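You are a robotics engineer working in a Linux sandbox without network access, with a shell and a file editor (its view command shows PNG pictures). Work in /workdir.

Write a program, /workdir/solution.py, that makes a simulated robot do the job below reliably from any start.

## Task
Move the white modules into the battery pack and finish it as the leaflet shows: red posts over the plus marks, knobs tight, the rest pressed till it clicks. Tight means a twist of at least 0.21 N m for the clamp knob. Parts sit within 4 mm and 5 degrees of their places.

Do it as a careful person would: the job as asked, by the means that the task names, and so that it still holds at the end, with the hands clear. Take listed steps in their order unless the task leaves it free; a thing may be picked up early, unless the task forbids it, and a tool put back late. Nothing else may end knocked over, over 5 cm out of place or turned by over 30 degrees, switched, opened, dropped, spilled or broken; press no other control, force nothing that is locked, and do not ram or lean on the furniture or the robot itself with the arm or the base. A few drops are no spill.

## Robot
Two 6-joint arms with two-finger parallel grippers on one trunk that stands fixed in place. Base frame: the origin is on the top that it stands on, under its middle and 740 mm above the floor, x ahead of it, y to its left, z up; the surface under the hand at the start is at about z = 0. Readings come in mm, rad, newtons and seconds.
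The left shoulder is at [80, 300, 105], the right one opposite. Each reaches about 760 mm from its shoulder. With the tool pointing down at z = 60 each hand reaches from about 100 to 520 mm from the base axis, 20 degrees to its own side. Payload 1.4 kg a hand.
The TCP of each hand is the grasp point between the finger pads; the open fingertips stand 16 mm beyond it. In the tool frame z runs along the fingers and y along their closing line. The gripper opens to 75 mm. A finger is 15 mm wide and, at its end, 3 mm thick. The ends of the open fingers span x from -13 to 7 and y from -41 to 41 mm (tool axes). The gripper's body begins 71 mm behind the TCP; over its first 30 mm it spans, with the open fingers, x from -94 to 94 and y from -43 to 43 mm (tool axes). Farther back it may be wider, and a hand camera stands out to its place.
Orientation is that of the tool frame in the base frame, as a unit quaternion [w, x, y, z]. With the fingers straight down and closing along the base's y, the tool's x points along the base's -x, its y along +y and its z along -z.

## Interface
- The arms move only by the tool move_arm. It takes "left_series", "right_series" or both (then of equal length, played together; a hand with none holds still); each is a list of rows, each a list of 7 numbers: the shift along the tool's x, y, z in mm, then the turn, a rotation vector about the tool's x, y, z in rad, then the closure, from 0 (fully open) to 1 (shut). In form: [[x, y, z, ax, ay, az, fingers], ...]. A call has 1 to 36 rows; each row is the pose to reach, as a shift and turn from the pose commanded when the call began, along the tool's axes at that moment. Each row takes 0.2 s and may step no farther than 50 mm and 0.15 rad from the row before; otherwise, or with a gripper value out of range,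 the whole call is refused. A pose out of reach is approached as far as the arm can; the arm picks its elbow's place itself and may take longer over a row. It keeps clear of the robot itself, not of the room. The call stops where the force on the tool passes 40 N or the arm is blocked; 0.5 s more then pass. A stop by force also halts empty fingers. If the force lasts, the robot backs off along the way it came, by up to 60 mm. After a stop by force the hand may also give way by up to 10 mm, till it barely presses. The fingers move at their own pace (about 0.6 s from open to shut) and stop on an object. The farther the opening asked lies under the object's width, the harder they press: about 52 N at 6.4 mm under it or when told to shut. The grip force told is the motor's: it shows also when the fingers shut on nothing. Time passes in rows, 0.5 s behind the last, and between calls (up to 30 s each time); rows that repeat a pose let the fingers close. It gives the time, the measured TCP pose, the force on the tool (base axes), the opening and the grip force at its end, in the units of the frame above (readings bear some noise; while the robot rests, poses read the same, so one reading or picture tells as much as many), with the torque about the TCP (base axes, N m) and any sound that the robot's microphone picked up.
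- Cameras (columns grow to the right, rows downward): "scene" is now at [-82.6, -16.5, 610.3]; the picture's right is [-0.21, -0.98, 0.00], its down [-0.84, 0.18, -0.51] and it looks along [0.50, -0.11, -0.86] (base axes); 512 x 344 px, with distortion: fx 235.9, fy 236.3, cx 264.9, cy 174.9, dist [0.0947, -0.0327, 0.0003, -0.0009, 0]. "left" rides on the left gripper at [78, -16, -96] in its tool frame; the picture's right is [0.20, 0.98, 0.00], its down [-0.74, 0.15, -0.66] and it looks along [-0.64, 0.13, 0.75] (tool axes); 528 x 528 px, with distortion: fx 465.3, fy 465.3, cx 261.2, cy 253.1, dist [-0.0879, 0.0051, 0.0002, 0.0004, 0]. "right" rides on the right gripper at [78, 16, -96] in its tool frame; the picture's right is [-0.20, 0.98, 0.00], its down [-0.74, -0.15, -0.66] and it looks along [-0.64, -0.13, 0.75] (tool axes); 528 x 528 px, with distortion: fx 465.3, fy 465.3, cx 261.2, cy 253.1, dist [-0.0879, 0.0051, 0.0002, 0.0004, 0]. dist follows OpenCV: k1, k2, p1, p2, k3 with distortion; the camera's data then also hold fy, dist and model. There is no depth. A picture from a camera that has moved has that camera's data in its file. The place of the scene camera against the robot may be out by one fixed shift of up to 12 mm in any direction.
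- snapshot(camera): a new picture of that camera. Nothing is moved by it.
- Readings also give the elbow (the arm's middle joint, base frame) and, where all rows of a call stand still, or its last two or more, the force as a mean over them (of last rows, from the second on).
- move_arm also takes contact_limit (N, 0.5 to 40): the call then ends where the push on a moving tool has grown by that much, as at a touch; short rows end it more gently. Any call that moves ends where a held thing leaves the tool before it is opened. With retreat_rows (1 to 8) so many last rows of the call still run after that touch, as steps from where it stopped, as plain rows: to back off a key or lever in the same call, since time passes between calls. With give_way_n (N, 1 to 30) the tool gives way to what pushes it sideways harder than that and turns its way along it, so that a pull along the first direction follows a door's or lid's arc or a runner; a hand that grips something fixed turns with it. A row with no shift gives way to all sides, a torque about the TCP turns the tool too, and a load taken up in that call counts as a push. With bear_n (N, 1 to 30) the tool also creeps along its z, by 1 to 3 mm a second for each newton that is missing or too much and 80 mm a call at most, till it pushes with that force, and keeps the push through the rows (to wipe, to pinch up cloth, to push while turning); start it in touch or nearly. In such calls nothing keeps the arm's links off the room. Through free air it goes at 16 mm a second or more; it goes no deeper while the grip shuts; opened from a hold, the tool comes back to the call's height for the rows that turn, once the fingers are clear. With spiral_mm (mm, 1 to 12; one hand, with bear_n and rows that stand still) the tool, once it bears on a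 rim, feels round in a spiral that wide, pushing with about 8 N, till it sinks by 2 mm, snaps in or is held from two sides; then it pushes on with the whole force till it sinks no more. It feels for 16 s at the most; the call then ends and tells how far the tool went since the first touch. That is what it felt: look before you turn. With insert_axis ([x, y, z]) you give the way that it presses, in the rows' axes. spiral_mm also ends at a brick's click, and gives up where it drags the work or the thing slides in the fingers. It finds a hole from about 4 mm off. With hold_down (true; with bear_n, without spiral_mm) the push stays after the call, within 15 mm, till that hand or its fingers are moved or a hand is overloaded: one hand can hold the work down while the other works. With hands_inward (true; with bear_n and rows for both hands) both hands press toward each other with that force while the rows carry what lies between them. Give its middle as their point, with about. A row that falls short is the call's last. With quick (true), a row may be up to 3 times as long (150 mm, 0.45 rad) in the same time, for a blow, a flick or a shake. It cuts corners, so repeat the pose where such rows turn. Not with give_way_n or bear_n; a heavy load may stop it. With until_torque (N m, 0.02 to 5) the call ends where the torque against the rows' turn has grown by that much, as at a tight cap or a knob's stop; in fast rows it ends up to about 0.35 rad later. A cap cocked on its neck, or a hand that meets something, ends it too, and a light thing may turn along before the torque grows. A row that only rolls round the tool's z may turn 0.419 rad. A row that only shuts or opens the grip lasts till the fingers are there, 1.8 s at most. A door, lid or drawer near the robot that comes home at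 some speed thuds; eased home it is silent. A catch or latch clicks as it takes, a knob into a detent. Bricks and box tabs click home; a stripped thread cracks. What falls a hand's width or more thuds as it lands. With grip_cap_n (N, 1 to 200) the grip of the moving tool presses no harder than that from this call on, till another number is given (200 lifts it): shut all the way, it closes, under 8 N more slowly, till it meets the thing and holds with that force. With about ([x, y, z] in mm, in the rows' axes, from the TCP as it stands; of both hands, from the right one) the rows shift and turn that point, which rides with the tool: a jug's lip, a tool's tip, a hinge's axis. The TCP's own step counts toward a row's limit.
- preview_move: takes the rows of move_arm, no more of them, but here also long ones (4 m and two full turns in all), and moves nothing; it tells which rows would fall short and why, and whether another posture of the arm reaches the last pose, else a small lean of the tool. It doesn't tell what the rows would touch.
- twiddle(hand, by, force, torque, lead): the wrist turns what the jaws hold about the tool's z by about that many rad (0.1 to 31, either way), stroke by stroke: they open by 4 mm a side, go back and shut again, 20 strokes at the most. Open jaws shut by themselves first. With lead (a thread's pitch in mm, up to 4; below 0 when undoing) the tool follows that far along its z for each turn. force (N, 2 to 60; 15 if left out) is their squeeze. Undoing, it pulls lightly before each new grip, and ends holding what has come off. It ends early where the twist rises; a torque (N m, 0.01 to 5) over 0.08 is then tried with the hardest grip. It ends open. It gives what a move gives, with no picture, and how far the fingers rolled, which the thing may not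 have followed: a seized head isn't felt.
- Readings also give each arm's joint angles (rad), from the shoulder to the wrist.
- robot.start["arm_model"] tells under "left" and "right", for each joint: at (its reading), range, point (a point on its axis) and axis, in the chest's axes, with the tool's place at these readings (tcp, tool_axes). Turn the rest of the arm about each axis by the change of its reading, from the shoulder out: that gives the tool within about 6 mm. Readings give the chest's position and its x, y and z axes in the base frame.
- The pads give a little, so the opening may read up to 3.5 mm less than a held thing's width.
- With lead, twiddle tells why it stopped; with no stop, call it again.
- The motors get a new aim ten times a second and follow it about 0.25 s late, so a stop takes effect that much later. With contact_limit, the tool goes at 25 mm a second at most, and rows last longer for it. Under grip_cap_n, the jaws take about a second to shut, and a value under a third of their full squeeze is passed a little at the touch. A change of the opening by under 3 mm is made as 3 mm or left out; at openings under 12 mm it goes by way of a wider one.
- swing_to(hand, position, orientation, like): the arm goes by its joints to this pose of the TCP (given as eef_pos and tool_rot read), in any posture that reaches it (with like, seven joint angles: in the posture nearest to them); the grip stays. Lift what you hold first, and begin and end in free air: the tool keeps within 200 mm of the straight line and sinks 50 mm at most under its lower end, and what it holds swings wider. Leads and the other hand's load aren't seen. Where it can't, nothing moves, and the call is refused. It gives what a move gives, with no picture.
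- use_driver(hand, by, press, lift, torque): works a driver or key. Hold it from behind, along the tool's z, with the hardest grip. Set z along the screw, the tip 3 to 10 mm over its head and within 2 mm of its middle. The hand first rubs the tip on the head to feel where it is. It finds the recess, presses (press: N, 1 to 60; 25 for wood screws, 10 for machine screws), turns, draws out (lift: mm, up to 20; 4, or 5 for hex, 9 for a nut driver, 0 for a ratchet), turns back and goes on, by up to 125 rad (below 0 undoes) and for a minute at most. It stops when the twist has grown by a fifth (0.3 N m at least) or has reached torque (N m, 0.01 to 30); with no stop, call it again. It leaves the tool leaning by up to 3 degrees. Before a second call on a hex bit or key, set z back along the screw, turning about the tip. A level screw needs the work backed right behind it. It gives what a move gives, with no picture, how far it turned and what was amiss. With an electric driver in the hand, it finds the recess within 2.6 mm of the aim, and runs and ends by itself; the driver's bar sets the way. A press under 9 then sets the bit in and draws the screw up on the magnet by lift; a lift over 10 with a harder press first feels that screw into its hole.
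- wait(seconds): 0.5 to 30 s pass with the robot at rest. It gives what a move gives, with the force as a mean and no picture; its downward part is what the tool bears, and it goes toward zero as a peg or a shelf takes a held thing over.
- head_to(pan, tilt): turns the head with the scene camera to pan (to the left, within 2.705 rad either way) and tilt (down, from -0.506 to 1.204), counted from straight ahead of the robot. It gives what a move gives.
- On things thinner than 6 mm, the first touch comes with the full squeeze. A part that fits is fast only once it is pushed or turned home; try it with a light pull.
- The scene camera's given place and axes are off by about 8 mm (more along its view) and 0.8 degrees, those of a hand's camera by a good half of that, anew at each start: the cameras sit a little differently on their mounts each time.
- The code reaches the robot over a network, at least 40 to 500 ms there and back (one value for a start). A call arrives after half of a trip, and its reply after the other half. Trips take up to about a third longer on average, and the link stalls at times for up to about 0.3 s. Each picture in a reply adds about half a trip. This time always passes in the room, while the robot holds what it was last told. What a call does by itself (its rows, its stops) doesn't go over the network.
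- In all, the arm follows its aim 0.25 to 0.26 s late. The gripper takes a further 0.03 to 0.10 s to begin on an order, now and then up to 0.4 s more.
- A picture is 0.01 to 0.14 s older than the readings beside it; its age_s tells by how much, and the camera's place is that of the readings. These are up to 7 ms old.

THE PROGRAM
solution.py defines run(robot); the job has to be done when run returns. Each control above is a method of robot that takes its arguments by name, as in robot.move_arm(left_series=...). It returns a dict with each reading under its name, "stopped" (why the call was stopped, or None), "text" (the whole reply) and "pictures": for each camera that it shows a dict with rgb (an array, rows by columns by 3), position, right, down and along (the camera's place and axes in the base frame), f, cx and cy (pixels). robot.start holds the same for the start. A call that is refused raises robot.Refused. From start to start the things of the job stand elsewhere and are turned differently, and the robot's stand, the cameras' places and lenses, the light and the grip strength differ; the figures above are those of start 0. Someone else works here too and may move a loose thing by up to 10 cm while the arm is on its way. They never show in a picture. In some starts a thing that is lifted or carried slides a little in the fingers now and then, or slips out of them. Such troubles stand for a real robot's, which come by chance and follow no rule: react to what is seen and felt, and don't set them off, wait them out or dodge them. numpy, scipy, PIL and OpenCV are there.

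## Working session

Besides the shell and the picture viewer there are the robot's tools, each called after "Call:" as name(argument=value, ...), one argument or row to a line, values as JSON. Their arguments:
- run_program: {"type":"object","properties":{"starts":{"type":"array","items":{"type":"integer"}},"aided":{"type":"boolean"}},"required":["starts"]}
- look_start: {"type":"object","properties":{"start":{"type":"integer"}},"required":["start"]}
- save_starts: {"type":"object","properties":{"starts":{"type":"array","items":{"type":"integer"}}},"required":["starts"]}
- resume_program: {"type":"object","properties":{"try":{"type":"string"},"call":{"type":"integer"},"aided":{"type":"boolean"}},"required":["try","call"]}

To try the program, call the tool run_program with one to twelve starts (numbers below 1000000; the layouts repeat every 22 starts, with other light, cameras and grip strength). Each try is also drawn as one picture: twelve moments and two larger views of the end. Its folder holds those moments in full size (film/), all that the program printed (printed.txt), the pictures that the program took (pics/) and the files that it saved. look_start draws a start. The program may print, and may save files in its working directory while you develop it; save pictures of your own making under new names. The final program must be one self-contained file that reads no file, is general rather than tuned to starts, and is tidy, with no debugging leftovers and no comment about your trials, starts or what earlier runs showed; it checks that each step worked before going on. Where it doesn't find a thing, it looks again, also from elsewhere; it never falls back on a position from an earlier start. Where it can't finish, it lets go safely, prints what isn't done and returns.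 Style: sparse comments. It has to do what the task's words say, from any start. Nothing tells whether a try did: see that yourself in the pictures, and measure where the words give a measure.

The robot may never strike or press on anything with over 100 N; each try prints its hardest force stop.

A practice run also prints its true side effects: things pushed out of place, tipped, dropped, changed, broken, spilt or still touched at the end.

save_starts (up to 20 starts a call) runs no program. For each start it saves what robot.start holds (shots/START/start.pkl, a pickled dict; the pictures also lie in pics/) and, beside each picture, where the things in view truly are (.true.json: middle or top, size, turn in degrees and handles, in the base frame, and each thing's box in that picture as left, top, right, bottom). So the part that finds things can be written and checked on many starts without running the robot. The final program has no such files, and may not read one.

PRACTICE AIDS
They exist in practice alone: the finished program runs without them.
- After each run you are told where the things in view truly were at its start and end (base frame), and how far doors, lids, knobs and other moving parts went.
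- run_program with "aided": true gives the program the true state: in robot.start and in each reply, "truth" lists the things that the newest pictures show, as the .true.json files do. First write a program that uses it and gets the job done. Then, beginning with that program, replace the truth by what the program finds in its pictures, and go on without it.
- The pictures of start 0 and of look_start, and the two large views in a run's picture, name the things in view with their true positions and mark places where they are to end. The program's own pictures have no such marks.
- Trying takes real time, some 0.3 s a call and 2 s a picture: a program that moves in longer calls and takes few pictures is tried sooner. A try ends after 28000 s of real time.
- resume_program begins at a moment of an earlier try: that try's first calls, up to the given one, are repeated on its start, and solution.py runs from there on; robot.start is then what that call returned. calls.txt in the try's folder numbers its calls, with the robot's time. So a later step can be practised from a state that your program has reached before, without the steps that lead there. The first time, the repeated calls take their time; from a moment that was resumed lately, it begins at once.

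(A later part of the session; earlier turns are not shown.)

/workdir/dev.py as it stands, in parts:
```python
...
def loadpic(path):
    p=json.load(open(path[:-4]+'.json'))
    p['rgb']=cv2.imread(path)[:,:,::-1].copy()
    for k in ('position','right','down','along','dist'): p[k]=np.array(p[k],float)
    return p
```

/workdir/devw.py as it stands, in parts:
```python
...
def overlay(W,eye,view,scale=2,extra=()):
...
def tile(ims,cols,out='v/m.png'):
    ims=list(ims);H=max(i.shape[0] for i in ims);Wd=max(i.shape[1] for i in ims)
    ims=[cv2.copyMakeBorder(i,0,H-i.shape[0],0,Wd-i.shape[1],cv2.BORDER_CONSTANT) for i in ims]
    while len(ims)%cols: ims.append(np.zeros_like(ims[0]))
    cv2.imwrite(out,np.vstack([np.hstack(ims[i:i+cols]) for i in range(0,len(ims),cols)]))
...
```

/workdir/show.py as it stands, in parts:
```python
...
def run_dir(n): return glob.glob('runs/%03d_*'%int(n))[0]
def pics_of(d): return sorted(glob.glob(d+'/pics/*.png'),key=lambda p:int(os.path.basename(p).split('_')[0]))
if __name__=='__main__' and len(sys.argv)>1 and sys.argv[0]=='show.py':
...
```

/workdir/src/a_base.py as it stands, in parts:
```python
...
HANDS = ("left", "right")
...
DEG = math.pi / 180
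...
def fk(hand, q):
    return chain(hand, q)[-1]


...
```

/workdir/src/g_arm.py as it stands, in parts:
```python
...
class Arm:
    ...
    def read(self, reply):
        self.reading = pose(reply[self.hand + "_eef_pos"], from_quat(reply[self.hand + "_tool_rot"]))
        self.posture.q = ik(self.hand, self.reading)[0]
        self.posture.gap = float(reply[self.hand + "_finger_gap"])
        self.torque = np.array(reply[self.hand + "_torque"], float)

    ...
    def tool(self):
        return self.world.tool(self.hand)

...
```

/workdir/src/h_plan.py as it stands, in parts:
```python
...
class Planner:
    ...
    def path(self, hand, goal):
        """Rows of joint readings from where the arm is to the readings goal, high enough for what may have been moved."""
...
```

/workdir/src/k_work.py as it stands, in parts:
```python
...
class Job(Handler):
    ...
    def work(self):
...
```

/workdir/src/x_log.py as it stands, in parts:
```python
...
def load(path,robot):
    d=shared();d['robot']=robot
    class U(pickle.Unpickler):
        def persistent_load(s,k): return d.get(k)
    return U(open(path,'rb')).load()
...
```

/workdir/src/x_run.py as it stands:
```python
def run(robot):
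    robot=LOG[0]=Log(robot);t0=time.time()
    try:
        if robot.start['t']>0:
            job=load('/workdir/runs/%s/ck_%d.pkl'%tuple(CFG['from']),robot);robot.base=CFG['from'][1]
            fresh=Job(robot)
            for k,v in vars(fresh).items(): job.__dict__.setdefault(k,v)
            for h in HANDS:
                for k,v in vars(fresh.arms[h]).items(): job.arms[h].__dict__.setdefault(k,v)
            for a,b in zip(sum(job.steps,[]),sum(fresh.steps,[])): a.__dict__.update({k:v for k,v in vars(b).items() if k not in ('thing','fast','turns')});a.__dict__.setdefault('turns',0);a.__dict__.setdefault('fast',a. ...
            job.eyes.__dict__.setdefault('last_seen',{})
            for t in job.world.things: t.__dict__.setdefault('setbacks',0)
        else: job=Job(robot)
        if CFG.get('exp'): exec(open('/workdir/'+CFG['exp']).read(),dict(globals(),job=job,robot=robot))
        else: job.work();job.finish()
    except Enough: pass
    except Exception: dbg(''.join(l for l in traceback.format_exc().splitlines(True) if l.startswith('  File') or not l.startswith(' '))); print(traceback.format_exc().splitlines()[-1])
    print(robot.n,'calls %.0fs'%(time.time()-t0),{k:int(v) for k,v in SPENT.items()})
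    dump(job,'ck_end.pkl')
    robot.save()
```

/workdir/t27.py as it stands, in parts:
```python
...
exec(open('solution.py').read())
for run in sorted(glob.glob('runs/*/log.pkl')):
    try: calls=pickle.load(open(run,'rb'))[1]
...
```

View /workdir/runs/029_start22/film.png

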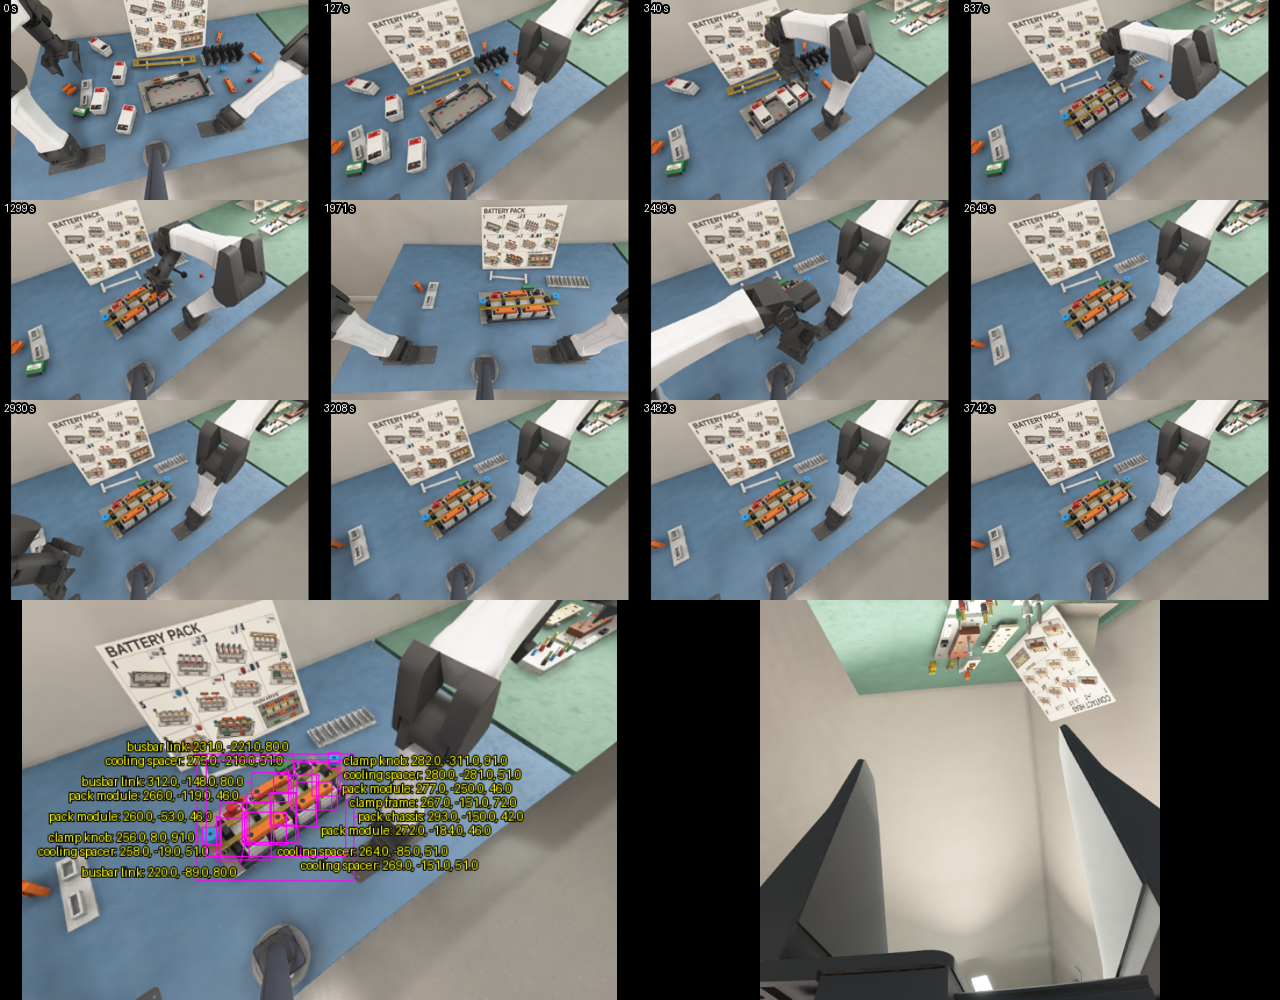

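```bash
cd /workdir && export OMP_NUM_THREADS=1 OPENBLAS_NUM_THREADS=1 && cat devw.py | head -60; cat mont.py; sed -n 815,840p runs/029_start22/calls.txt | cut -c1-160; ls runs/029_start22/pics | grep png | sed -n 1,400p | tr '\n' ' ' | cut -c1-3000 | tail -c 1500
```

```text
exec(open('fitgeo.py').read())
def world_from(r):
    W=World()
    for h in HANDS: W.arms[h].q=ik(h,reading(r,h))[0];W.arms[h].gap=r[h+'_finger_gap']
    return W
def overlay(W,eye,view,scale=2,extra=()):
    im=cv2.resize(np.clip(view.rgb,0,255).astype(np.uint8)[:,:,::-1].copy(),None,fx=scale,fy=scale,interpolation=cv2.INTER_CUBIC)
    C=W.camera(eye)[0];sc=W.scene(eye)
    for k,t in enumerate(W.things):
        E=Edges(view,C,sc,k,step=2.5 if eye=='scene' else 4,most=600)
        for p in E.uv: cv2.circle(im,(int((p[0]+0.5)*scale*16-8),int((p[1]+0.5)*scale*16-8)),10,(0,255,255),-1,cv2.LINE_AA,4)
    if eye in HANDS: im=im[::-1,::-1].copy()
    for t,txt in extra:
        p=view.project(apply(inv(C)@W.where(t),t.shape.middle))
        if eye in HANDS: p=np.array([view.w,view.h])-p
        cv2.putText(im,txt,(int(p[0]*scale)+8,int(p[1]*scale)-8),0,0.4,(0,255,0),1)
    return im
def tile(ims,cols,out='v/m.png'):
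    ims=list(ims);H=max(i.shape[0] for i in ims);Wd=max(i.shape[1] for i in ims)
    ims=[cv2.copyMakeBorder(i,0,H-i.shape[0],0,Wd-i.shape[1],cv2.BORDER_CONSTANT) for i in ims]
    while len(ims)%cols: ims.append(np.zeros_like(ims[0]))
    cv2.imwrite(out,np.vstack([np.hstack(ims[i:i+cols]) for i in range(0,len(ims),cols)]))
KN={'pack chassis':CHASSIS,'pack module':MODULE,'cooling spacer':SPACER,'clamp frame':FRAME,'clamp knob':KNOB,'busbar link':LINK}
def truth_pose(t):
    T=flat(*t['centre'][:2],t['yaw']*DEG,t['foot_top_z'][0])
    return T@pose((0,24,0)) if t['name']=='pack chassis' else T
def load_truth(s):
    out={}
    for c in ('scene','left','right'):
        d=json.load(open(f'shots/{s}/pics/000_{c}.true.json'))
        for t in d if isinstance(d,list) else d.get('things',d): out[tuple(t['centre'])]=t
    return list(out.values())
def add_truth(W,truth,sd=spread((0.4,0.4,0.1),(0.1,0.1,0.4))):
    for t in truth:
        if t['name'] in KN: W.add(KN[t['name']],truth_pose(t),sd)
import sys,cv2,numpy as np,os
# usage: mont.py out cols scale rot files...
out,cols,scale,rot=sys.argv[1],int(sys.argv[2]),float(sys.argv[3]),int(sys.argv[4])
ims=[]
for f in sys.argv[5:]:
    im=cv2.imread(f)
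    if rot and im.shape[0]==im.shape[1]: im=im[::-1,::-1].copy()
    im=cv2.resize(im,None,fx=scale,fy=scale,interpolation=cv2.INTER_CUBIC if scale>1 else cv2.INTER_AREA)
    cv2.putText(im,os.path.basename(f)[:-4],(3,14),0,0.5,(0,255,255),1)
    ims.append(im)
H=max(i.shape[0] for i in ims);W=max(i.shape[1] for i in ims)
ims=[cv2.copyMakeBorder(i,0,H-i.shape[0],0,W-i.shape[1],cv2.BORDER_CONSTANT) for i in ims]
while len(ims)%cols: ims.append(np.zeros_like(ims[0]))
cv2.imwrite(out,np.vstack([np.hstack(ims[i:i+cols]) for i in range(0,len(ims),cols)]))
815 1867.0 s move_arm
816 1869.7 s move_arm
817 1869.8 s snapshot
818 1880.5 s move_arm
819 1885.3 s move_arm
820 1885.4 s snapshot
821 1887.3 s move_arm
822 1887.4 s snapshot
823 1889.3 s move_arm
824 1891.0 s move_arm
825 1892.8 s move_arm
826 1894.8 s move_arm
827 1894.8 s snapshot
828 1896.7 s move_arm
829 1898.5 s move_arm
830 1900.2 s move_arm
831 1902.8 s move_arm
832 1910.4 s move_arm
833 1910.5 s snapshot
834 1914.0 s move_arm
835 1917.2 s move_arm
836 1917.3 s snapshot
837 1920.4 s move_arm
838 1920.5 s snapshot
839 1925.0 s move_arm
840 1925.0 s snapshot
04_scene.png 1206_scene.png 1208_scene.png 1210_right.png 1213_left.png 1215_left.png 1217_left.png 1219_left.png 1223_right.png 1227_left.png 1230_right.png 1232_right.png 1235_left.png 1238_right.png 1241_left.png 1243_left.png 1246_right.png 1250_left.png 1254_right.png 1256_right.png 125_left.png 1261_left.png 1265_left.png 1267_left.png 1269_left.png 1271_left.png 1274_right.png 1277_left.png 1279_left.png 1281_left.png 1284_right.png 1287_left.png 128_left.png 1290_right.png 1294_left.png 1298_scene.png 1300_scene.png 1302_scene.png 1304_right.png 1307_left.png 1309_left.png 130_left.png 1311_left.png 1313_left.png 1317_right.png 1321_left.png 1324_right.png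 1326_right.png 1329_left.png 132_left.png 1332_right.png 1335_left.png 1337_left.png 1340_right.png 1344_left.png 1348_right.png 1350_right.png 1354_left.png 1359_left.png 135_left.png 1361_left.png 1363_left.png 1365_left.png 1368_right.png 1371_left.png 1373_left.png 1375_left.png 1378_right.png 1381_left.png 1384_right.png 1388_left.png 1392_scene.png 1394_scene.png 1396_scene.png 1398_right.png 139_left.png 1401_left.png 1403_left.png 1405_left.png 1407_left.png 1411_right.png 1415_left.png 1418_right.png 141_left.png 1420_right.png 1423_left.png 1426_right.png 1429_left.png 1431_left.png 1434_right.png 1438_left.png 1442_right.png 1444_right.png 1448_left.png 1452_left.png 1454_left.png 1457_left.png 1459_left.png 1462_right.png 1465_left.png 1467_left.png 1469_left.png 1472_right.png 1475_left.png 1478_right.
```

```bash
cd /workdir && cat > pv.py <<'E'
import sys,cv2,numpy as np,os,glob
# pv.py RUNDIR-suffix a b [cols scale]
d=glob.glob('runs/%s*'%sys.argv[1])[0];a,b=int(sys.argv[2]),int(sys.argv[3])
cols=int(sys.argv[4]) if len(sys.argv)>4 else 3;scale=float(sys.argv[5]) if len(sys.argv)>5 else 0.8
P=sorted([p for p in glob.glob(d+'/pics/*.png') if a<=int(os.path.basename(p).split('_')[0])<=b],key=lambda p:int(os.path.basename(p).split('_')[0]))
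ims=[]
for f in P:
    im=cv2.imread(f)
    if im.shape[0]==im.shape[1]: im=im[::-1,::-1].copy()
    im=(255*(im/255)**0.8).astype(np.uint8)
    im=cv2.resize(im,None,fx=scale,fy=scale,interpolation=cv2.INTER_CUBIC if scale>1 else cv2.INTER_AREA)
    cv2.putText(im,os.path.basename(f)[:-4],(3,14),0,0.5,(0,255,255),1)
    ims.append(im)
H=max(i.shape[0] for i in ims);W=max(i.shape[1] for i in ims)
ims=[cv2.copyMakeBorder(i,0,H-i.shape[0],0,W-i.shape[1],cv2.BORDER_CONSTANT) for i in ims]
while len(ims)%cols: ims.append(np.zeros_like(ims[0]))
cv2.imwrite('v/m.png',np.vstack([np.hstack(ims[i:i+cols]) for i in range(0,len(ims),cols)]))
E
python pv.py 029_start22 820 838
```

```text
(no output)
```

View /workdir/v/m.png

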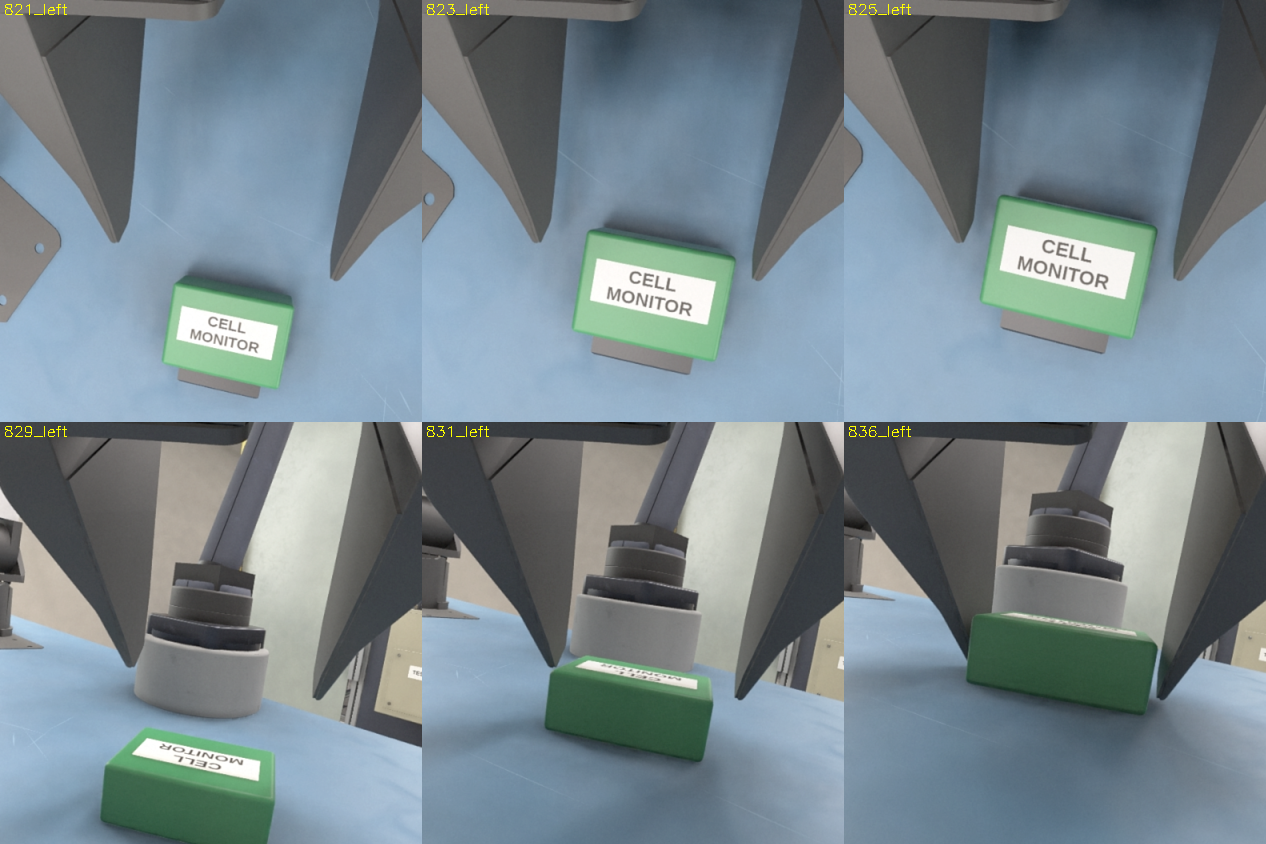

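```bash
cd /workdir && grep -c snapshot runs/029_start22/calls.txt; ls runs/029_start22/pics/*.png | wc -l; python - <<'E'
s=open('pv.py').read()
s=s.replace("P=sorted([p for p in glob.glob(d+'/pics/*.png') if a<=int(os.path.basename(p).split('_')[0])<=b],key=lambda p:int(os.path.basename(p).split('_')[0]))",
"""P=sorted(glob.glob(d+'/pics/*.png'),key=lambda p:int(os.path.basename(p).split('_')[0]))
C=[int(l.split()[0]) for l in open(d+'/calls.txt') if 'snapshot' in l]
n=min(len(P),len(C));name=dict(zip(P[-n:],C[-n:]));P=[p for p in P if a<=name.get(p,-1)<=b]""").replace("os.path.basename(f)[:-4],","'%d %s'%(name[f],os.path.basename(f)[:-4]),")
open('pv.py','w').write(s)
E
python pv.py 029_start22 820 838
```

```text
450
453
```

View /workdir/v/m.png

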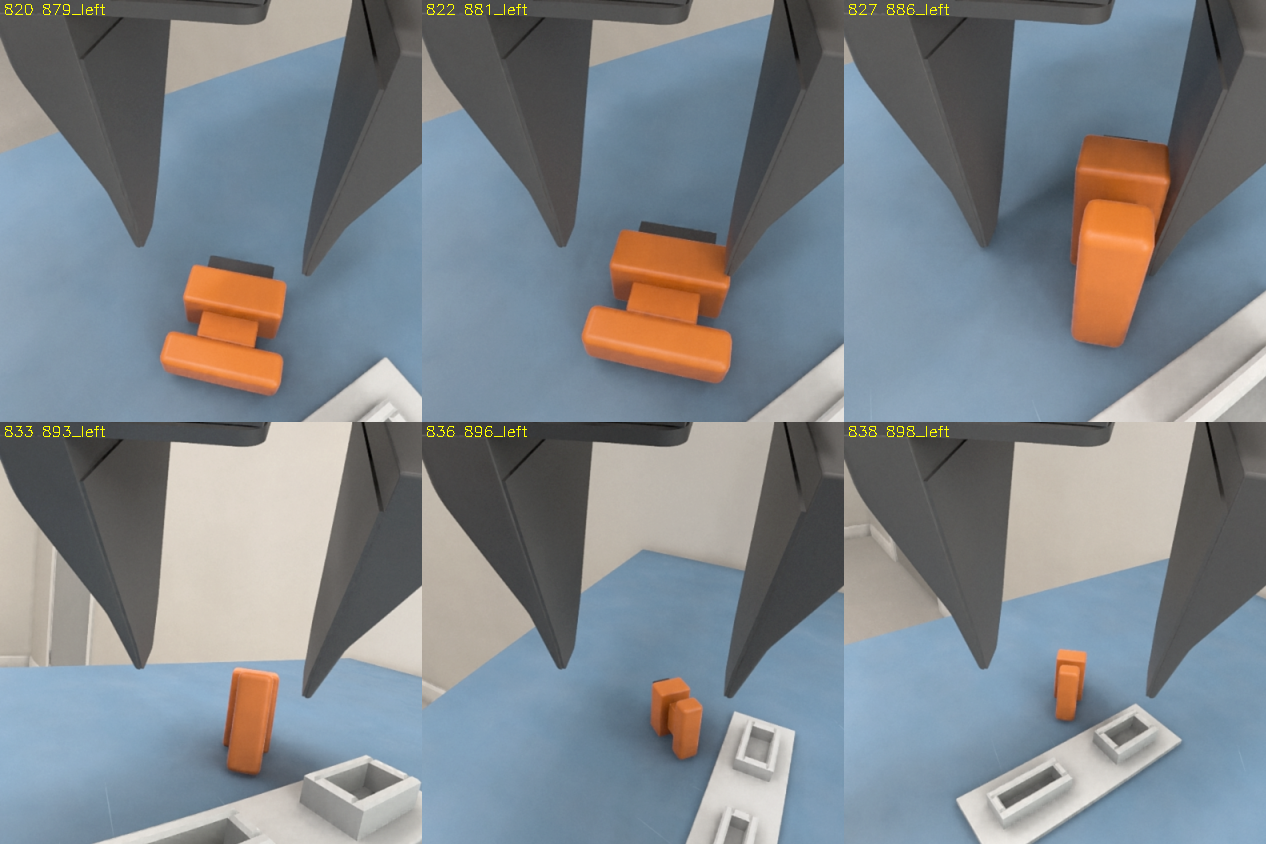

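```bash
cd /workdir && export OMP_NUM_THREADS=1 OPENBLAS_NUM_THREADS=1 && head -20 fitgeo.py; cat dev.py | head -40; cat > rp.py <<'E'
# rp.py RUN ck upto [calls to draw]: replays logged replies through the present code
import sys
exec(open('devw.py').read())
class Done(BaseException): pass
class Replay:
    class Refused(Exception): pass
    def __init__(s,d,n,upto):
        s.d=d;s.calls=pickle.load(open(d+'/log.pkl','rb'))[1];s.upto=upto
        C=[l.split() for l in open(d+'/calls.txt') if l.split()[0].isdigit()]
        s.base=int(C[-1][0])-len(s.calls);s.n=n
        P=sorted(glob.glob(d+'/pics/*.png'),key=lambda p:int(os.path.basename(p).split('_')[0]))
        S=[s.base+i+1 for i,c in enumerate(s.calls) if c[0]=='snapshot'];s.pics=dict(zip(S,P[-len(S):]))
    def __getattr__(s,name):
        if name.startswith('__'): raise AttributeError(name)
        def f(**kw):
            s.hook(s.n)
            if s.n>=s.upto: raise Done()
            c=s.calls[s.n-s.base];s.n+=1
            if c[0]!=name: print('DIVERGED at',s.n,c[0],name);raise Done()
            r=dict(c[2])
            if name=='snapshot': r['pictures']={c[1]['camera']:loadpic(s.pics[s.n])};s.last=(s.n,c[1]['camera'])
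            return r
        return f
def replay(run,ck,upto,draw=(),each=None,scale=1.2):
    d=glob.glob('runs/%s*'%run)[0];R=Replay(d,ck,upto);R.last=(0,None);job=load(d+'/ck_%d.pkl'%ck,R);ims=[]
    take=job.eyes.view_of
    def view_of(eye,p): R.view=take(eye,p);return R.view
    job.eyes.view_of=view_of
    def hook(n):
        if each: each(n,job,R)
        if R.last[0]==n and n in draw:
            im=overlay(job.world,R.last[1],R.view,scale);cv2.putText(im,str(n),(3,14),0,0.5,(0,255,255),1);ims.append(im)
    R.hook=hook
    globals()['dbg']=lambda *a:print(R.n,*a)
    try: job.work()
    except Done: pass
    if ims: tile(ims,min(len(ims),2 if scale>1 else 3))
    return job
if sys.argv[0]=='rp.py':
    def each(n,job,R):
        c=R.calls[n-R.base-1];hand=next((h for h in HANDS if h+'_series' in c[1]),None)
        if hand: T=job.world.tool(hand);print(n,hand,len(c[1][hand+'_series']),'tool',T[:3,3],'z',T[:3,2]*10,'F',c[2][hand+'_contact_force'],'gap',c[2][hand+'_finger_gap'],'q',job.world.arms[hand].q/DEG)
        else: print(n,c[0])
    job=replay(sys.argv[1],int(sys.argv[2]),int(sys.argv[3]),[int(a) for a in sys.argv[4:]],each)
E
python rp.py 029_start22 817 830 820 822
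```

```text
exec(open('dev.py').read())
def twist(x): return pose(x[:3],rot(x[3:]))
def draw(view,items,scale=1):
    im=np.clip(view.rgb,0,255).astype(np.uint8)[:,:,::-1].copy()
    im=cv2.resize(im,None,fx=scale,fy=scale,interpolation=cv2.INTER_CUBIC)
    for uv,w in items:
        for p,a in zip(uv,w):
            cv2.circle(im,(int((p[0]+0.5)*scale*16-8),int((p[1]+0.5)*scale*16-8)),12,(0,255,0) if a>0.4 else (255,0,255),-1,cv2.LINE_AA,4)
    return im
def coarse(view,cam,scene,index,R=60,rolls=(-4,-2,0,2,4)):
    E=Edges(view,cam,scene,index,step=6,most=300,border=30)
    best=(-1,None)
    Q=apply(inv(cam)@scene[index][1],E.points)
    g=np.arange(-R,R+1,4.0)/view.f[0]
    V=np.array([(a,b,c*DEG) for a in g for b in g for c in rolls])
    Rs=Rotation.from_rotvec(V).as_matrix()
    uv=view.project(np.einsum('gij,nj->ngi',Rs,Q))
    sc=E.agreement(view,uv,3.5)
    k=sc.argmax()
    return cam@pose((0,0,0),Rs[k].T),sc[k]
import json,glob,pickle,os,sys,time
for f in sorted(glob.glob('/workdir/src/[a-w]_*.py')):
    exec(compile(open(f).read(),f,'exec'))
exec(open("/workdir/src/x_log.py").read());np.set_printoptions(precision=2,suppress=True,linewidth=170)
def loadpic(path):
    p=json.load(open(path[:-4]+'.json'))
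    p['rgb']=cv2.imread(path)[:,:,::-1].copy()
    for k in ('position','right','down','along','dist'): p[k]=np.array(p[k],float)
    return p
817 costs [8.8]
817 snapshot
818 pick service plug left lean 1 gap 56 [417.02 378.91  11.66] 
818 right 24 tool [ 116.79 -632.95  384.69] z [ 1.94 -7.85 -5.88] F [0.4, 0.6, -0.4] gap 75.0 q [-77.14  -2.7   57.1   74.22   0.14  -0.01]
819 left 21 tool [398.57 369.08  71.16] z [ -0.17  -0.2  -10.  ] F [0.5, 0.1, 0.1] gap 56.1 q [ 15.28  27.38  83.2   72.28   0.25 -29.78]
820 snapshot
821 left 6 tool [397.34 372.22  42.27] z [ -0.21   0.06 -10.  ] F [0.2, -0.2, 1.5] gap 55.9 q [ 15.24  28.33  88.56  65.82  -1.27 -29.97]
822 snapshot
823 left 6 tool [397.71 370.94  42.47] z [ -0.21   0.06 -10.  ] F [0.2, -0.4, -0.6] gap 56.1 q [ 14.99  28.28  88.56  65.87  -1.25 -30.47]
824 left 6 tool [397.9  370.53  42.59] z [ -0.19   0.07 -10.  ] F [-0.9, -0.6, -0.2] gap 56.1 q [ 14.91  28.2   88.64  65.76  -1.26 -30.41]
825 left 6 tool [398.3  369.11  42.59] z [ -0.19   0.07 -10.  ] F [1.0, 0.4, -0.4] gap 56.1 q [ 14.68  28.22  88.62  65.77  -1.26 -30.53]
826 left 7 tool [399.11 363.4   17.12] z [ -0.16  -0.22 -10.  ] F [1.4, -0.6, 0.8] gap 55.9 q [ 14.51  29.88  92.32  60.65   0.4  -30.4 ]
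827 snapshot
828 left 6 tool [398.97 368.04  18.35] z [ -0.16   0.04 -10.  ] F [0.7, -0.5, -0.3] gap 56.1 q [ 14.56  29.61  92.17  60.69  -1.05 -30.38]
829 left 6 tool [399.27 367.63  18.85] z [ -0.17   0.06 -10.  ] F [0.4, -0.3, -0.3] gap 56.1 q [ 14.44  29.63  92.01  60.84  -1.16 -30.5 ]
Trying again: the fingers do not get round the service plug
830 TROUBLE the fingers do not get round the service plug
830 left 6 tool [399.57 366.25  19.17] z [ -0.14   0.05 -10.  ] F [1.9, -0.4, 0.6] gap 56.1 q [ 14.26  29.5   92.12  60.73  -1.06 -30.43]
```

View /workdir/v/m.png

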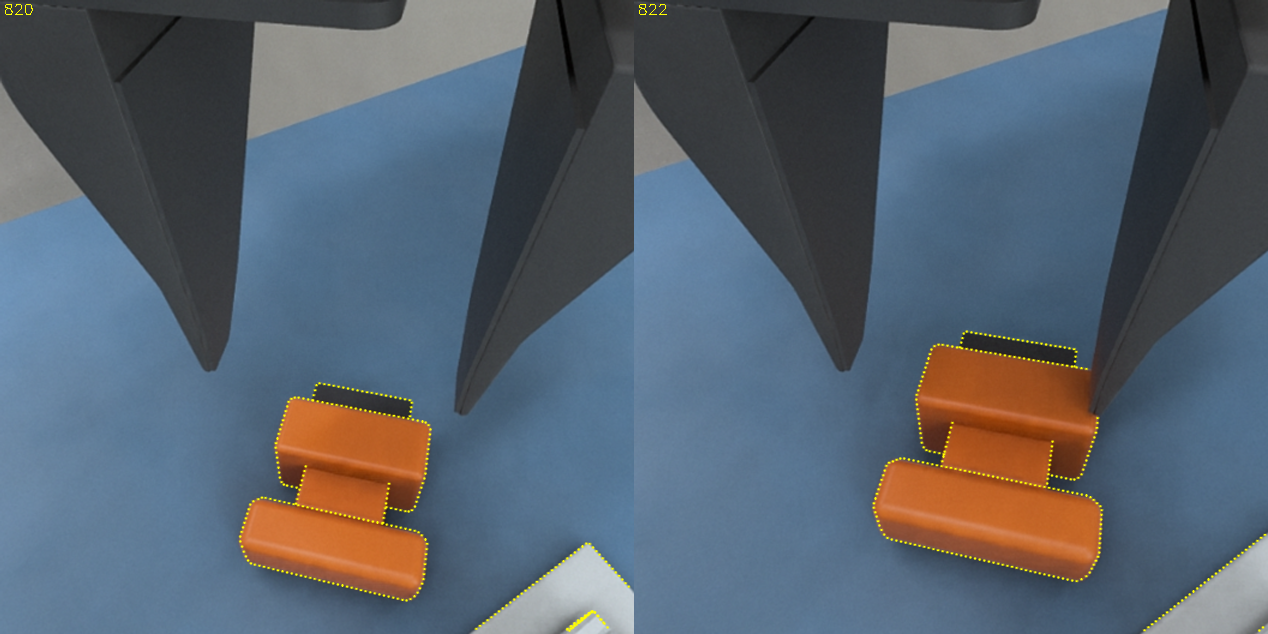

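```bash
cd /workdir && export OMP_NUM_THREADS=1 OPENBLAS_NUM_THREADS=1 && cat > t36.py <<'E'
import sys;sys.argv=['x']+sys.argv[1:]
exec(open('rp.py').read())
seen=[0]
def each(n,job,R):
    while seen[0]<len(LAGS):
        hand,held,want,q,way,run,cmd,ln=LAGS[seen[0]];seen[0]+=1
        print(n,hand,'want',want/DEG,'miss',(q-want)/DEG,'lead',(cmd-want)/DEG,'way',way,'xyz miss',(fk(hand,q)-fk(hand,want))[:3,3])
job=replay(sys.argv[1],int(sys.argv[2]),int(sys.argv[3]),[],each)
for h in HANDS: print(job.arms[h].lag.x/DEG)
E
python t36.py 029_start22 817 830
```

```text
817 costs [8.8]
818 pick service plug left lean 1 gap 56 [417.02 378.91  11.66] 
818 right want [-77.35  -2.86  57.3   74.48   0.     0.  ] miss [ 0.21  0.17 -0.19 -0.26  0.14 -0.01] lead [-0.4  -1.05 -1.04  1.25 -0.82 -0.67] way [-1. -1. -1.  1. -1. -1.] xyz miss [ 1.11 -1.4   0.9 ]
819 left want [ 13.94  27.53  81.71  72.93  -0.72 -30.22] miss [ 1.35 -0.15  1.49 -0.65  0.97  0.44] lead [-0.94  1.08  0.6  -1.33  0.88 -0.74] way [-1.  1.  1. -1.  1. -1.] xyz miss [-5.03  4.44 -4.59]
821 left want [ 13.94  28.16  87.64  66.06  -1.08 -30.36] miss [ 1.3   0.17  0.92 -0.24 -0.19  0.39] lead [-1.11  1.21  0.48 -1.19 -1.09 -0.88] way [-1.  1.  1. -1. -1. -1.] xyz miss [-5.66  7.4  -4.41]
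823 left want [ 13.83  28.19  87.6   66.09  -1.07 -30.51] miss [ 1.16  0.09  0.97 -0.22 -0.18  0.04] lead [-1.26 -2.   -1.07  1.22  0.71 -0.99] way [-1. -1. -1.  1.  1. -1.] xyz miss [-5.52  6.33 -4.12]
824 left want [ 13.83  28.17  87.61  66.08  -1.09 -30.51] miss [ 1.07  0.03  1.04 -0.32 -0.18  0.1 ] lead [-1.43 -2.04 -1.2   1.29  0.8  -0.23] way [-1. -1. -1.  1.  1.  0.] xyz miss [-5.31  5.87 -4.09]
825 left want [ 13.83  28.17  87.61  66.08  -1.09 -30.51] miss [ 0.84  0.05  1.01 -0.31 -0.17 -0.02] lead [-1.57 -0.45 -1.31  1.37  0.86 -0.99] way [-1.  0. -1.  1.  1. -1.] xyz miss [-4.91  4.47 -4.09]
826 left want [ 13.87  29.54  91.41  60.9   -1.09 -30.47] miss [ 0.64  0.34  0.9  -0.26  1.49  0.07] lead [-1.7   1.16  0.34 -1.14  0.91 -0.22] way [-1.  1.  1. -1.  1.  0.] xyz miss [-3.95 -1.44 -4.59]
828 left want [ 13.88  29.56  91.37  60.95  -1.08 -30.47] miss [ 0.68  0.05  0.8  -0.27  0.03  0.08] lead [-1.73 -2.06 -1.38  1.4  -1.   -0.19] way [-1. -1. -1.  1. -1.  0.] xyz miss [-4.06  3.16 -3.18]
829 left want [ 13.88  29.54  91.38  60.94  -1.06 -30.47] miss [ 0.57  0.09  0.64 -0.11 -0.1  -0.04] lead [-1.85 -2.08 -1.48  1.45 -0.11 -0.94] way [-1. -1. -1.  1.  0. -1.] xyz miss [-3.79  2.82 -2.77]
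Trying again: the fingers do not get round the service plug
830 TROUBLE the fingers do not get round the service plug
830 left want [ 13.88  29.54  91.38  60.94  -1.06 -30.47] miss [ 0.38 -0.04  0.74 -0.21  0.    0.04] lead [-1.94 -2.1  -1.57  1.47  0.8  -0.18] way [-1. -1. -1.  1.  1.  0.] xyz miss [-3.49  1.52 -2.47]
[[-0.29  0.    0.7   0.   -0.64  0.4 ]
 [-0.13 -0.03  0.59  0.11 -0.1  -0.03]
 [-0.3   0.    0.68  0.03 -0.43  0.1 ]
 [-0.04 -0.14  1.27  0.09  0.25  0.02]
 [-0.11  0.47  0.95  0.25 -0.   -0.05]
 [-0.05  0.02  0.67 -0.01 -0.13  0.07]]
[[ 0.01  0.    0.48  0.   -0.03  0.02]
 [ 0.01 -0.02  0.38  0.13 -0.04  0.02]
 [-0.09 -0.03  0.79  0.03  0.02 -0.01]
 [ 0.06  0.    1.2   0.09  0.01  0.  ]
 [-0.06  0.1   0.77  0.36 -0.02  0.01]
 [ 0.01  0.01  0.71  0.01  0.01 -0.01]]
```

```bash
cd /workdir && export OMP_NUM_THREADS=1 OPENBLAS_NUM_THREADS=1 && python t36.py 029_start22 768 821 | grep -v '^\[' | grep -v '^ \[' | cut -c1-260 | grep -v right; python - <<'E'
import pickle
c=pickle.load(open('/workdir/runs/029_start22/log.pkl','rb'))[1]
for n in (791,792,793,794,818,819):
    print(n,c[n-1][0],[(k,len(v)) for k,v in c[n-1][1].items() if hasattr(v,'__len__')],c[n-1][2]['text'][:300].replace('\n',' | '))
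E
```

```text
768 costs [8.7]
768 pick cell monitor left lean 43 gap 63 [96.58 89.04 10.25] 
770 left want [-46.12  -7.8  128.72  73.27  42.28 110.16] miss [ 0.54 -0.24  0.79  0.35  0.39  0.22] lead [-1.14  0.89  0.5  -1.35  0.56  0.65] way [-1.  1.  1. -1.  1.  1.] xyz miss [-2.48  3.46 -1.26]
772 left want [-44.33  -4.42 132.57  67.42  41.16 111.96] miss [ 0.91 -0.05  1.02 -0.16  0.7  -0.03] lead [ 0.43  0.9   0.49 -1.43 -1.23  0.61] way [ 1.  1.  1. -1. -1.  1.] xyz miss [-1.91  3.28 -2.28]
774 left want [-44.43  -4.53 132.51  67.43  41.04 111.7 ] miss [ 0.64 -0.48  1.04 -0.01  0.56  0.06] lead [-1.   -1.25 -0.96  1.22 -1.44 -0.7 ] way [-1. -1. -1.  1. -1. -1.] xyz miss [-2.66  3.3  -1.24]
775 left want [-44.41  -4.55 132.53  67.41  41.04 111.69] miss [ 0.34 -0.05  0.97 -0.03  0.28 -0.08] lead [-1.13  0.92 -1.12 -0.08 -1.61 -0.71] way [-1.  1. -1.  0. -1. -1.] xyz miss [-3.22  3.64 -2.63]
776 left want [-44.41  -4.53 132.53  67.41  41.04 111.69] miss [ 0.47 -0.    0.8   0.06  0.02  0.16] lead [-1.22  0.92 -1.27 -0.08 -1.73  0.63] way [-1.  1. -1.  0. -1.  1.] xyz miss [-1.9   3.82 -2.47]
777 left want [-47.12  -3.34 136.78  59.61  41.68 108.17] miss [ 0.25 -0.14  0.61 -0.13  0.6  -0.34] lead [-1.31  0.93  0.32 -1.38  0.59 -0.7 ] way [-1.  1.  1. -1.  1. -1.] xyz miss [-2.37  1.49 -0.78]
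779 left want [-47.09  -3.31 136.77  59.62  41.71 108.21] miss [ 0.24 -0.08  0.46 -0.04  0.28 -0.24] lead [-1.3  -1.14 -1.32 -1.35 -1.66 -0.01] way [-1. -1. -1. -1. -1.  0.] xyz miss [-1.51  1.72 -0.87]
780 left want [-47.09  -3.33 136.79  59.62  41.71 108.21] miss [ 0.32 -0.11  0.49 -0.09  0.32 -0.17] lead [-1.34 -0.1  -1.44 -0.06 -1.78  0.62] way [-1.  0. -1.  0. -1.  1.] xyz miss [-1.25  1.66 -0.87]
781 left want [-47.09  -3.33 136.79  59.62  41.71 108.22] miss [0.31 0.08 0.27 0.19 0.35 0.03] lead [-1.39  0.93 -1.54  1.22 -1.86  0.65] way [-1.  1. -1.  1. -1.  1.] xyz miss [-1.25  1.47 -0.47]
782 at grasp [0.1 -1.9 0.5 | 0.1 -0.5 -0.6] gap 55.0 56.4
784 put cell monitor None lean 42 [119.98  99.99   0.  ]
786 left want [-32.45   6.41 130.65  67.6   37.24 -53.63] miss [ 0.86  0.5   0.76 -0.13 -0.42  0.51] lead [ 0.25  0.95  0.18 -1.1  -1.66 -0.64] way [ 1.  1.  1. -1. -1. -1.] xyz miss [-0.51  4.28 -3.67]
788 left want [-32.52   9.76 133.25  61.53  37.28 -53.74] miss [ 0.85 -0.03  1.19 -0.4   0.39  0.02] lead [-0.93  0.73  0.39 -1.05  1.03 -0.81] way [-1.  1.  1. -1.  1. -1.] xyz miss [-1.89  3.05 -1.75]
790 over [3.4 -0.2 3.4 | 0.6 -0.5 0.9] down [2.2 -0.2 -0.7 | 0.2 -0.3 0.7] []
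793 costs [0.0]
793 left want [-22.49  10.49 122.69  78.42  33.29 -43.73] miss [ 1.22  0.36  1.18 -0.1   0.03  0.76] lead [ 0.28  0.82 -1.06  1.36 -1.39  0.63] way [ 1.  1. -1.  1. -1.  1.] xyz miss [-1.89  4.61 -2.76]
795 left want [77.35 -2.86 57.3  74.48  0.    0.  ] miss [ 0.41  0.58 -0.64 -0.33 -2.7   1.04] lead [ 0.17  0.76 -1.21  1.15 -1.17  0.48] way [ 1.  1. -1.  1. -1.  1.] xyz miss [-9.99  5.8   1.5 ]
803 at grasp [-0.5 0.3 0.2 | -0.1 -0.1 0.1] gap 55.0 56.4
805 put cell monitor [-75. -94.  12.] lean 6 [ 370.21 -220.01   11.71]
811 over [-0.2 0.8 12.0 | 0.2 -0.0 -0.1] down [0.2 -0.0 1.2 | -0.2 -0.1 0.0] []
812 press 8 [ 368.97 -220.33   54.22] []
813 press 12 [ 368.38 -220.8    53.14] ['snap']
817 costs [8.8]
818 pick service plug left lean 1 gap 56 [417.02 378.91  11.66] 
819 left want [ 13.94  27.53  81.71  72.93  -0.72 -30.22] miss [ 1.35 -0.15  1.49 -0.65  0.97  0.44] lead [-0.94  1.08  0.6  -1.33  0.88 -0.74] way [-1.  1.  1. -1.  1. -1.] xyz miss [-5.03  4.44 -4.59]
821 left want [ 13.94  28.16  87.64  66.06  -1.08 -30.36] miss [ 1.3   0.17  0.92 -0.24 -0.19  0.39] lead [-1.11  1.21  0.48 -1.19 -1.09 -0.88] way [-1.  1.  1. -1. -1. -1.] xyz miss [-5.66  7.4  -4.41]
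791 move_arm [('left_series', 4)] t: 1816.6 | left_eef_pos: [124.1, 108.2, 42.7] | left_tool_rot: [-0.366, -0.246, 0.893, -0.09] | left_contact_force: [2.7, -1.4, 0.5] | left_mean force: [2.37, -0.51, 1.5] | left_torque: [0.04, 0.0, -0.05] | left_finger_gap: 55.0 | left_grasp_force: 52.0 | left_joint angles: [0.553, 0.183, 0.0, 2.349, 1.052, 0.916,
792 move_arm [('left_series', 1)] t: 1817.6 | left_eef_pos: [122.5, 109.1, 42.2] | left_tool_rot: [-0.368, -0.247, 0.892, -0.088] | left_contact_force: [1.2, -1.0, -0.1] | left_mean force: [2.24, -1.05, 0.14] | left_torque: [0.01, 0.05, -0.02] | left_finger_gap: 75.0 | left_grasp_force: 0.0 | left_joint angles: [0.552, 0.183, 0.0, 2.354, 1.052, 0.9
793 move_arm [('left_series', 13)] t: 1820.7 | left_eef_pos: [159.3, 136.4, 87.4] | left_tool_rot: [-0.377, -0.253, 0.887, -0.088] | left_contact_force: [-0.8, -0.2, -1.1] | left_torque: [0.03, -0.03, -0.02] | left_finger_gap: 75.0 | left_grasp_force: 0.1 | left_joint angles: [0.372, 0.19, 0.0, 2.161, 1.367, 0.99, 0.75] | left_elbow: [125.2, 275.1, 
794 move_arm [('left_series', 36)] t: 1829.0 | left_eef_pos: [112.8, 588.4, 329.6] | left_tool_rot: [0.28, -0.583, 0.716, 0.261] | left_contact_force: [-1.8, -0.8, -4.4] | left_torque: [0.09, 0.0, -0.04] | left_finger_gap: 75.0 | left_grasp_force: 0.0 | left_joint angles: [-1.358, -0.208, 0.0, 1.293, 1.271, 1.623, -0.014] | left_elbow: [52.9, 267.0,
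818 move_arm [('right_series', 24)] t: 1880.5 | left_eef_pos: [125.4, 627.1, 375.9] | left_tool_rot: [0.325, -0.566, 0.701, 0.288] | left_contact_force: [0.1, 0.1, 0.3] | left_torque: [0.07, 0.07, 0.03] | left_finger_gap: 75.0 | left_grasp_force: 0.1 | left_joint angles: [-1.351, -0.042, 0.0, 0.99, 1.295, 1.613, -0.012] | left_elbow: [61.9, 309.0, 36
819 move_arm [('left_series', 21)] t: 1885.3 | left_eef_pos: [395.6, 368.3, 71.5] | left_tool_rot: [-0.025, -0.383, 0.923, 0.001] | left_contact_force: [0.5, 0.1, 0.1] | left_torque: [-0.08, 0.02, -0.01] | left_finger_gap: 56.1 | left_grasp_force: 0.1 | left_joint angles: [-0.267, 0.478, 0.0, 1.452, 1.262, 1.567, 0.52] | left_elbow: [197.2, 337.0, 3
```

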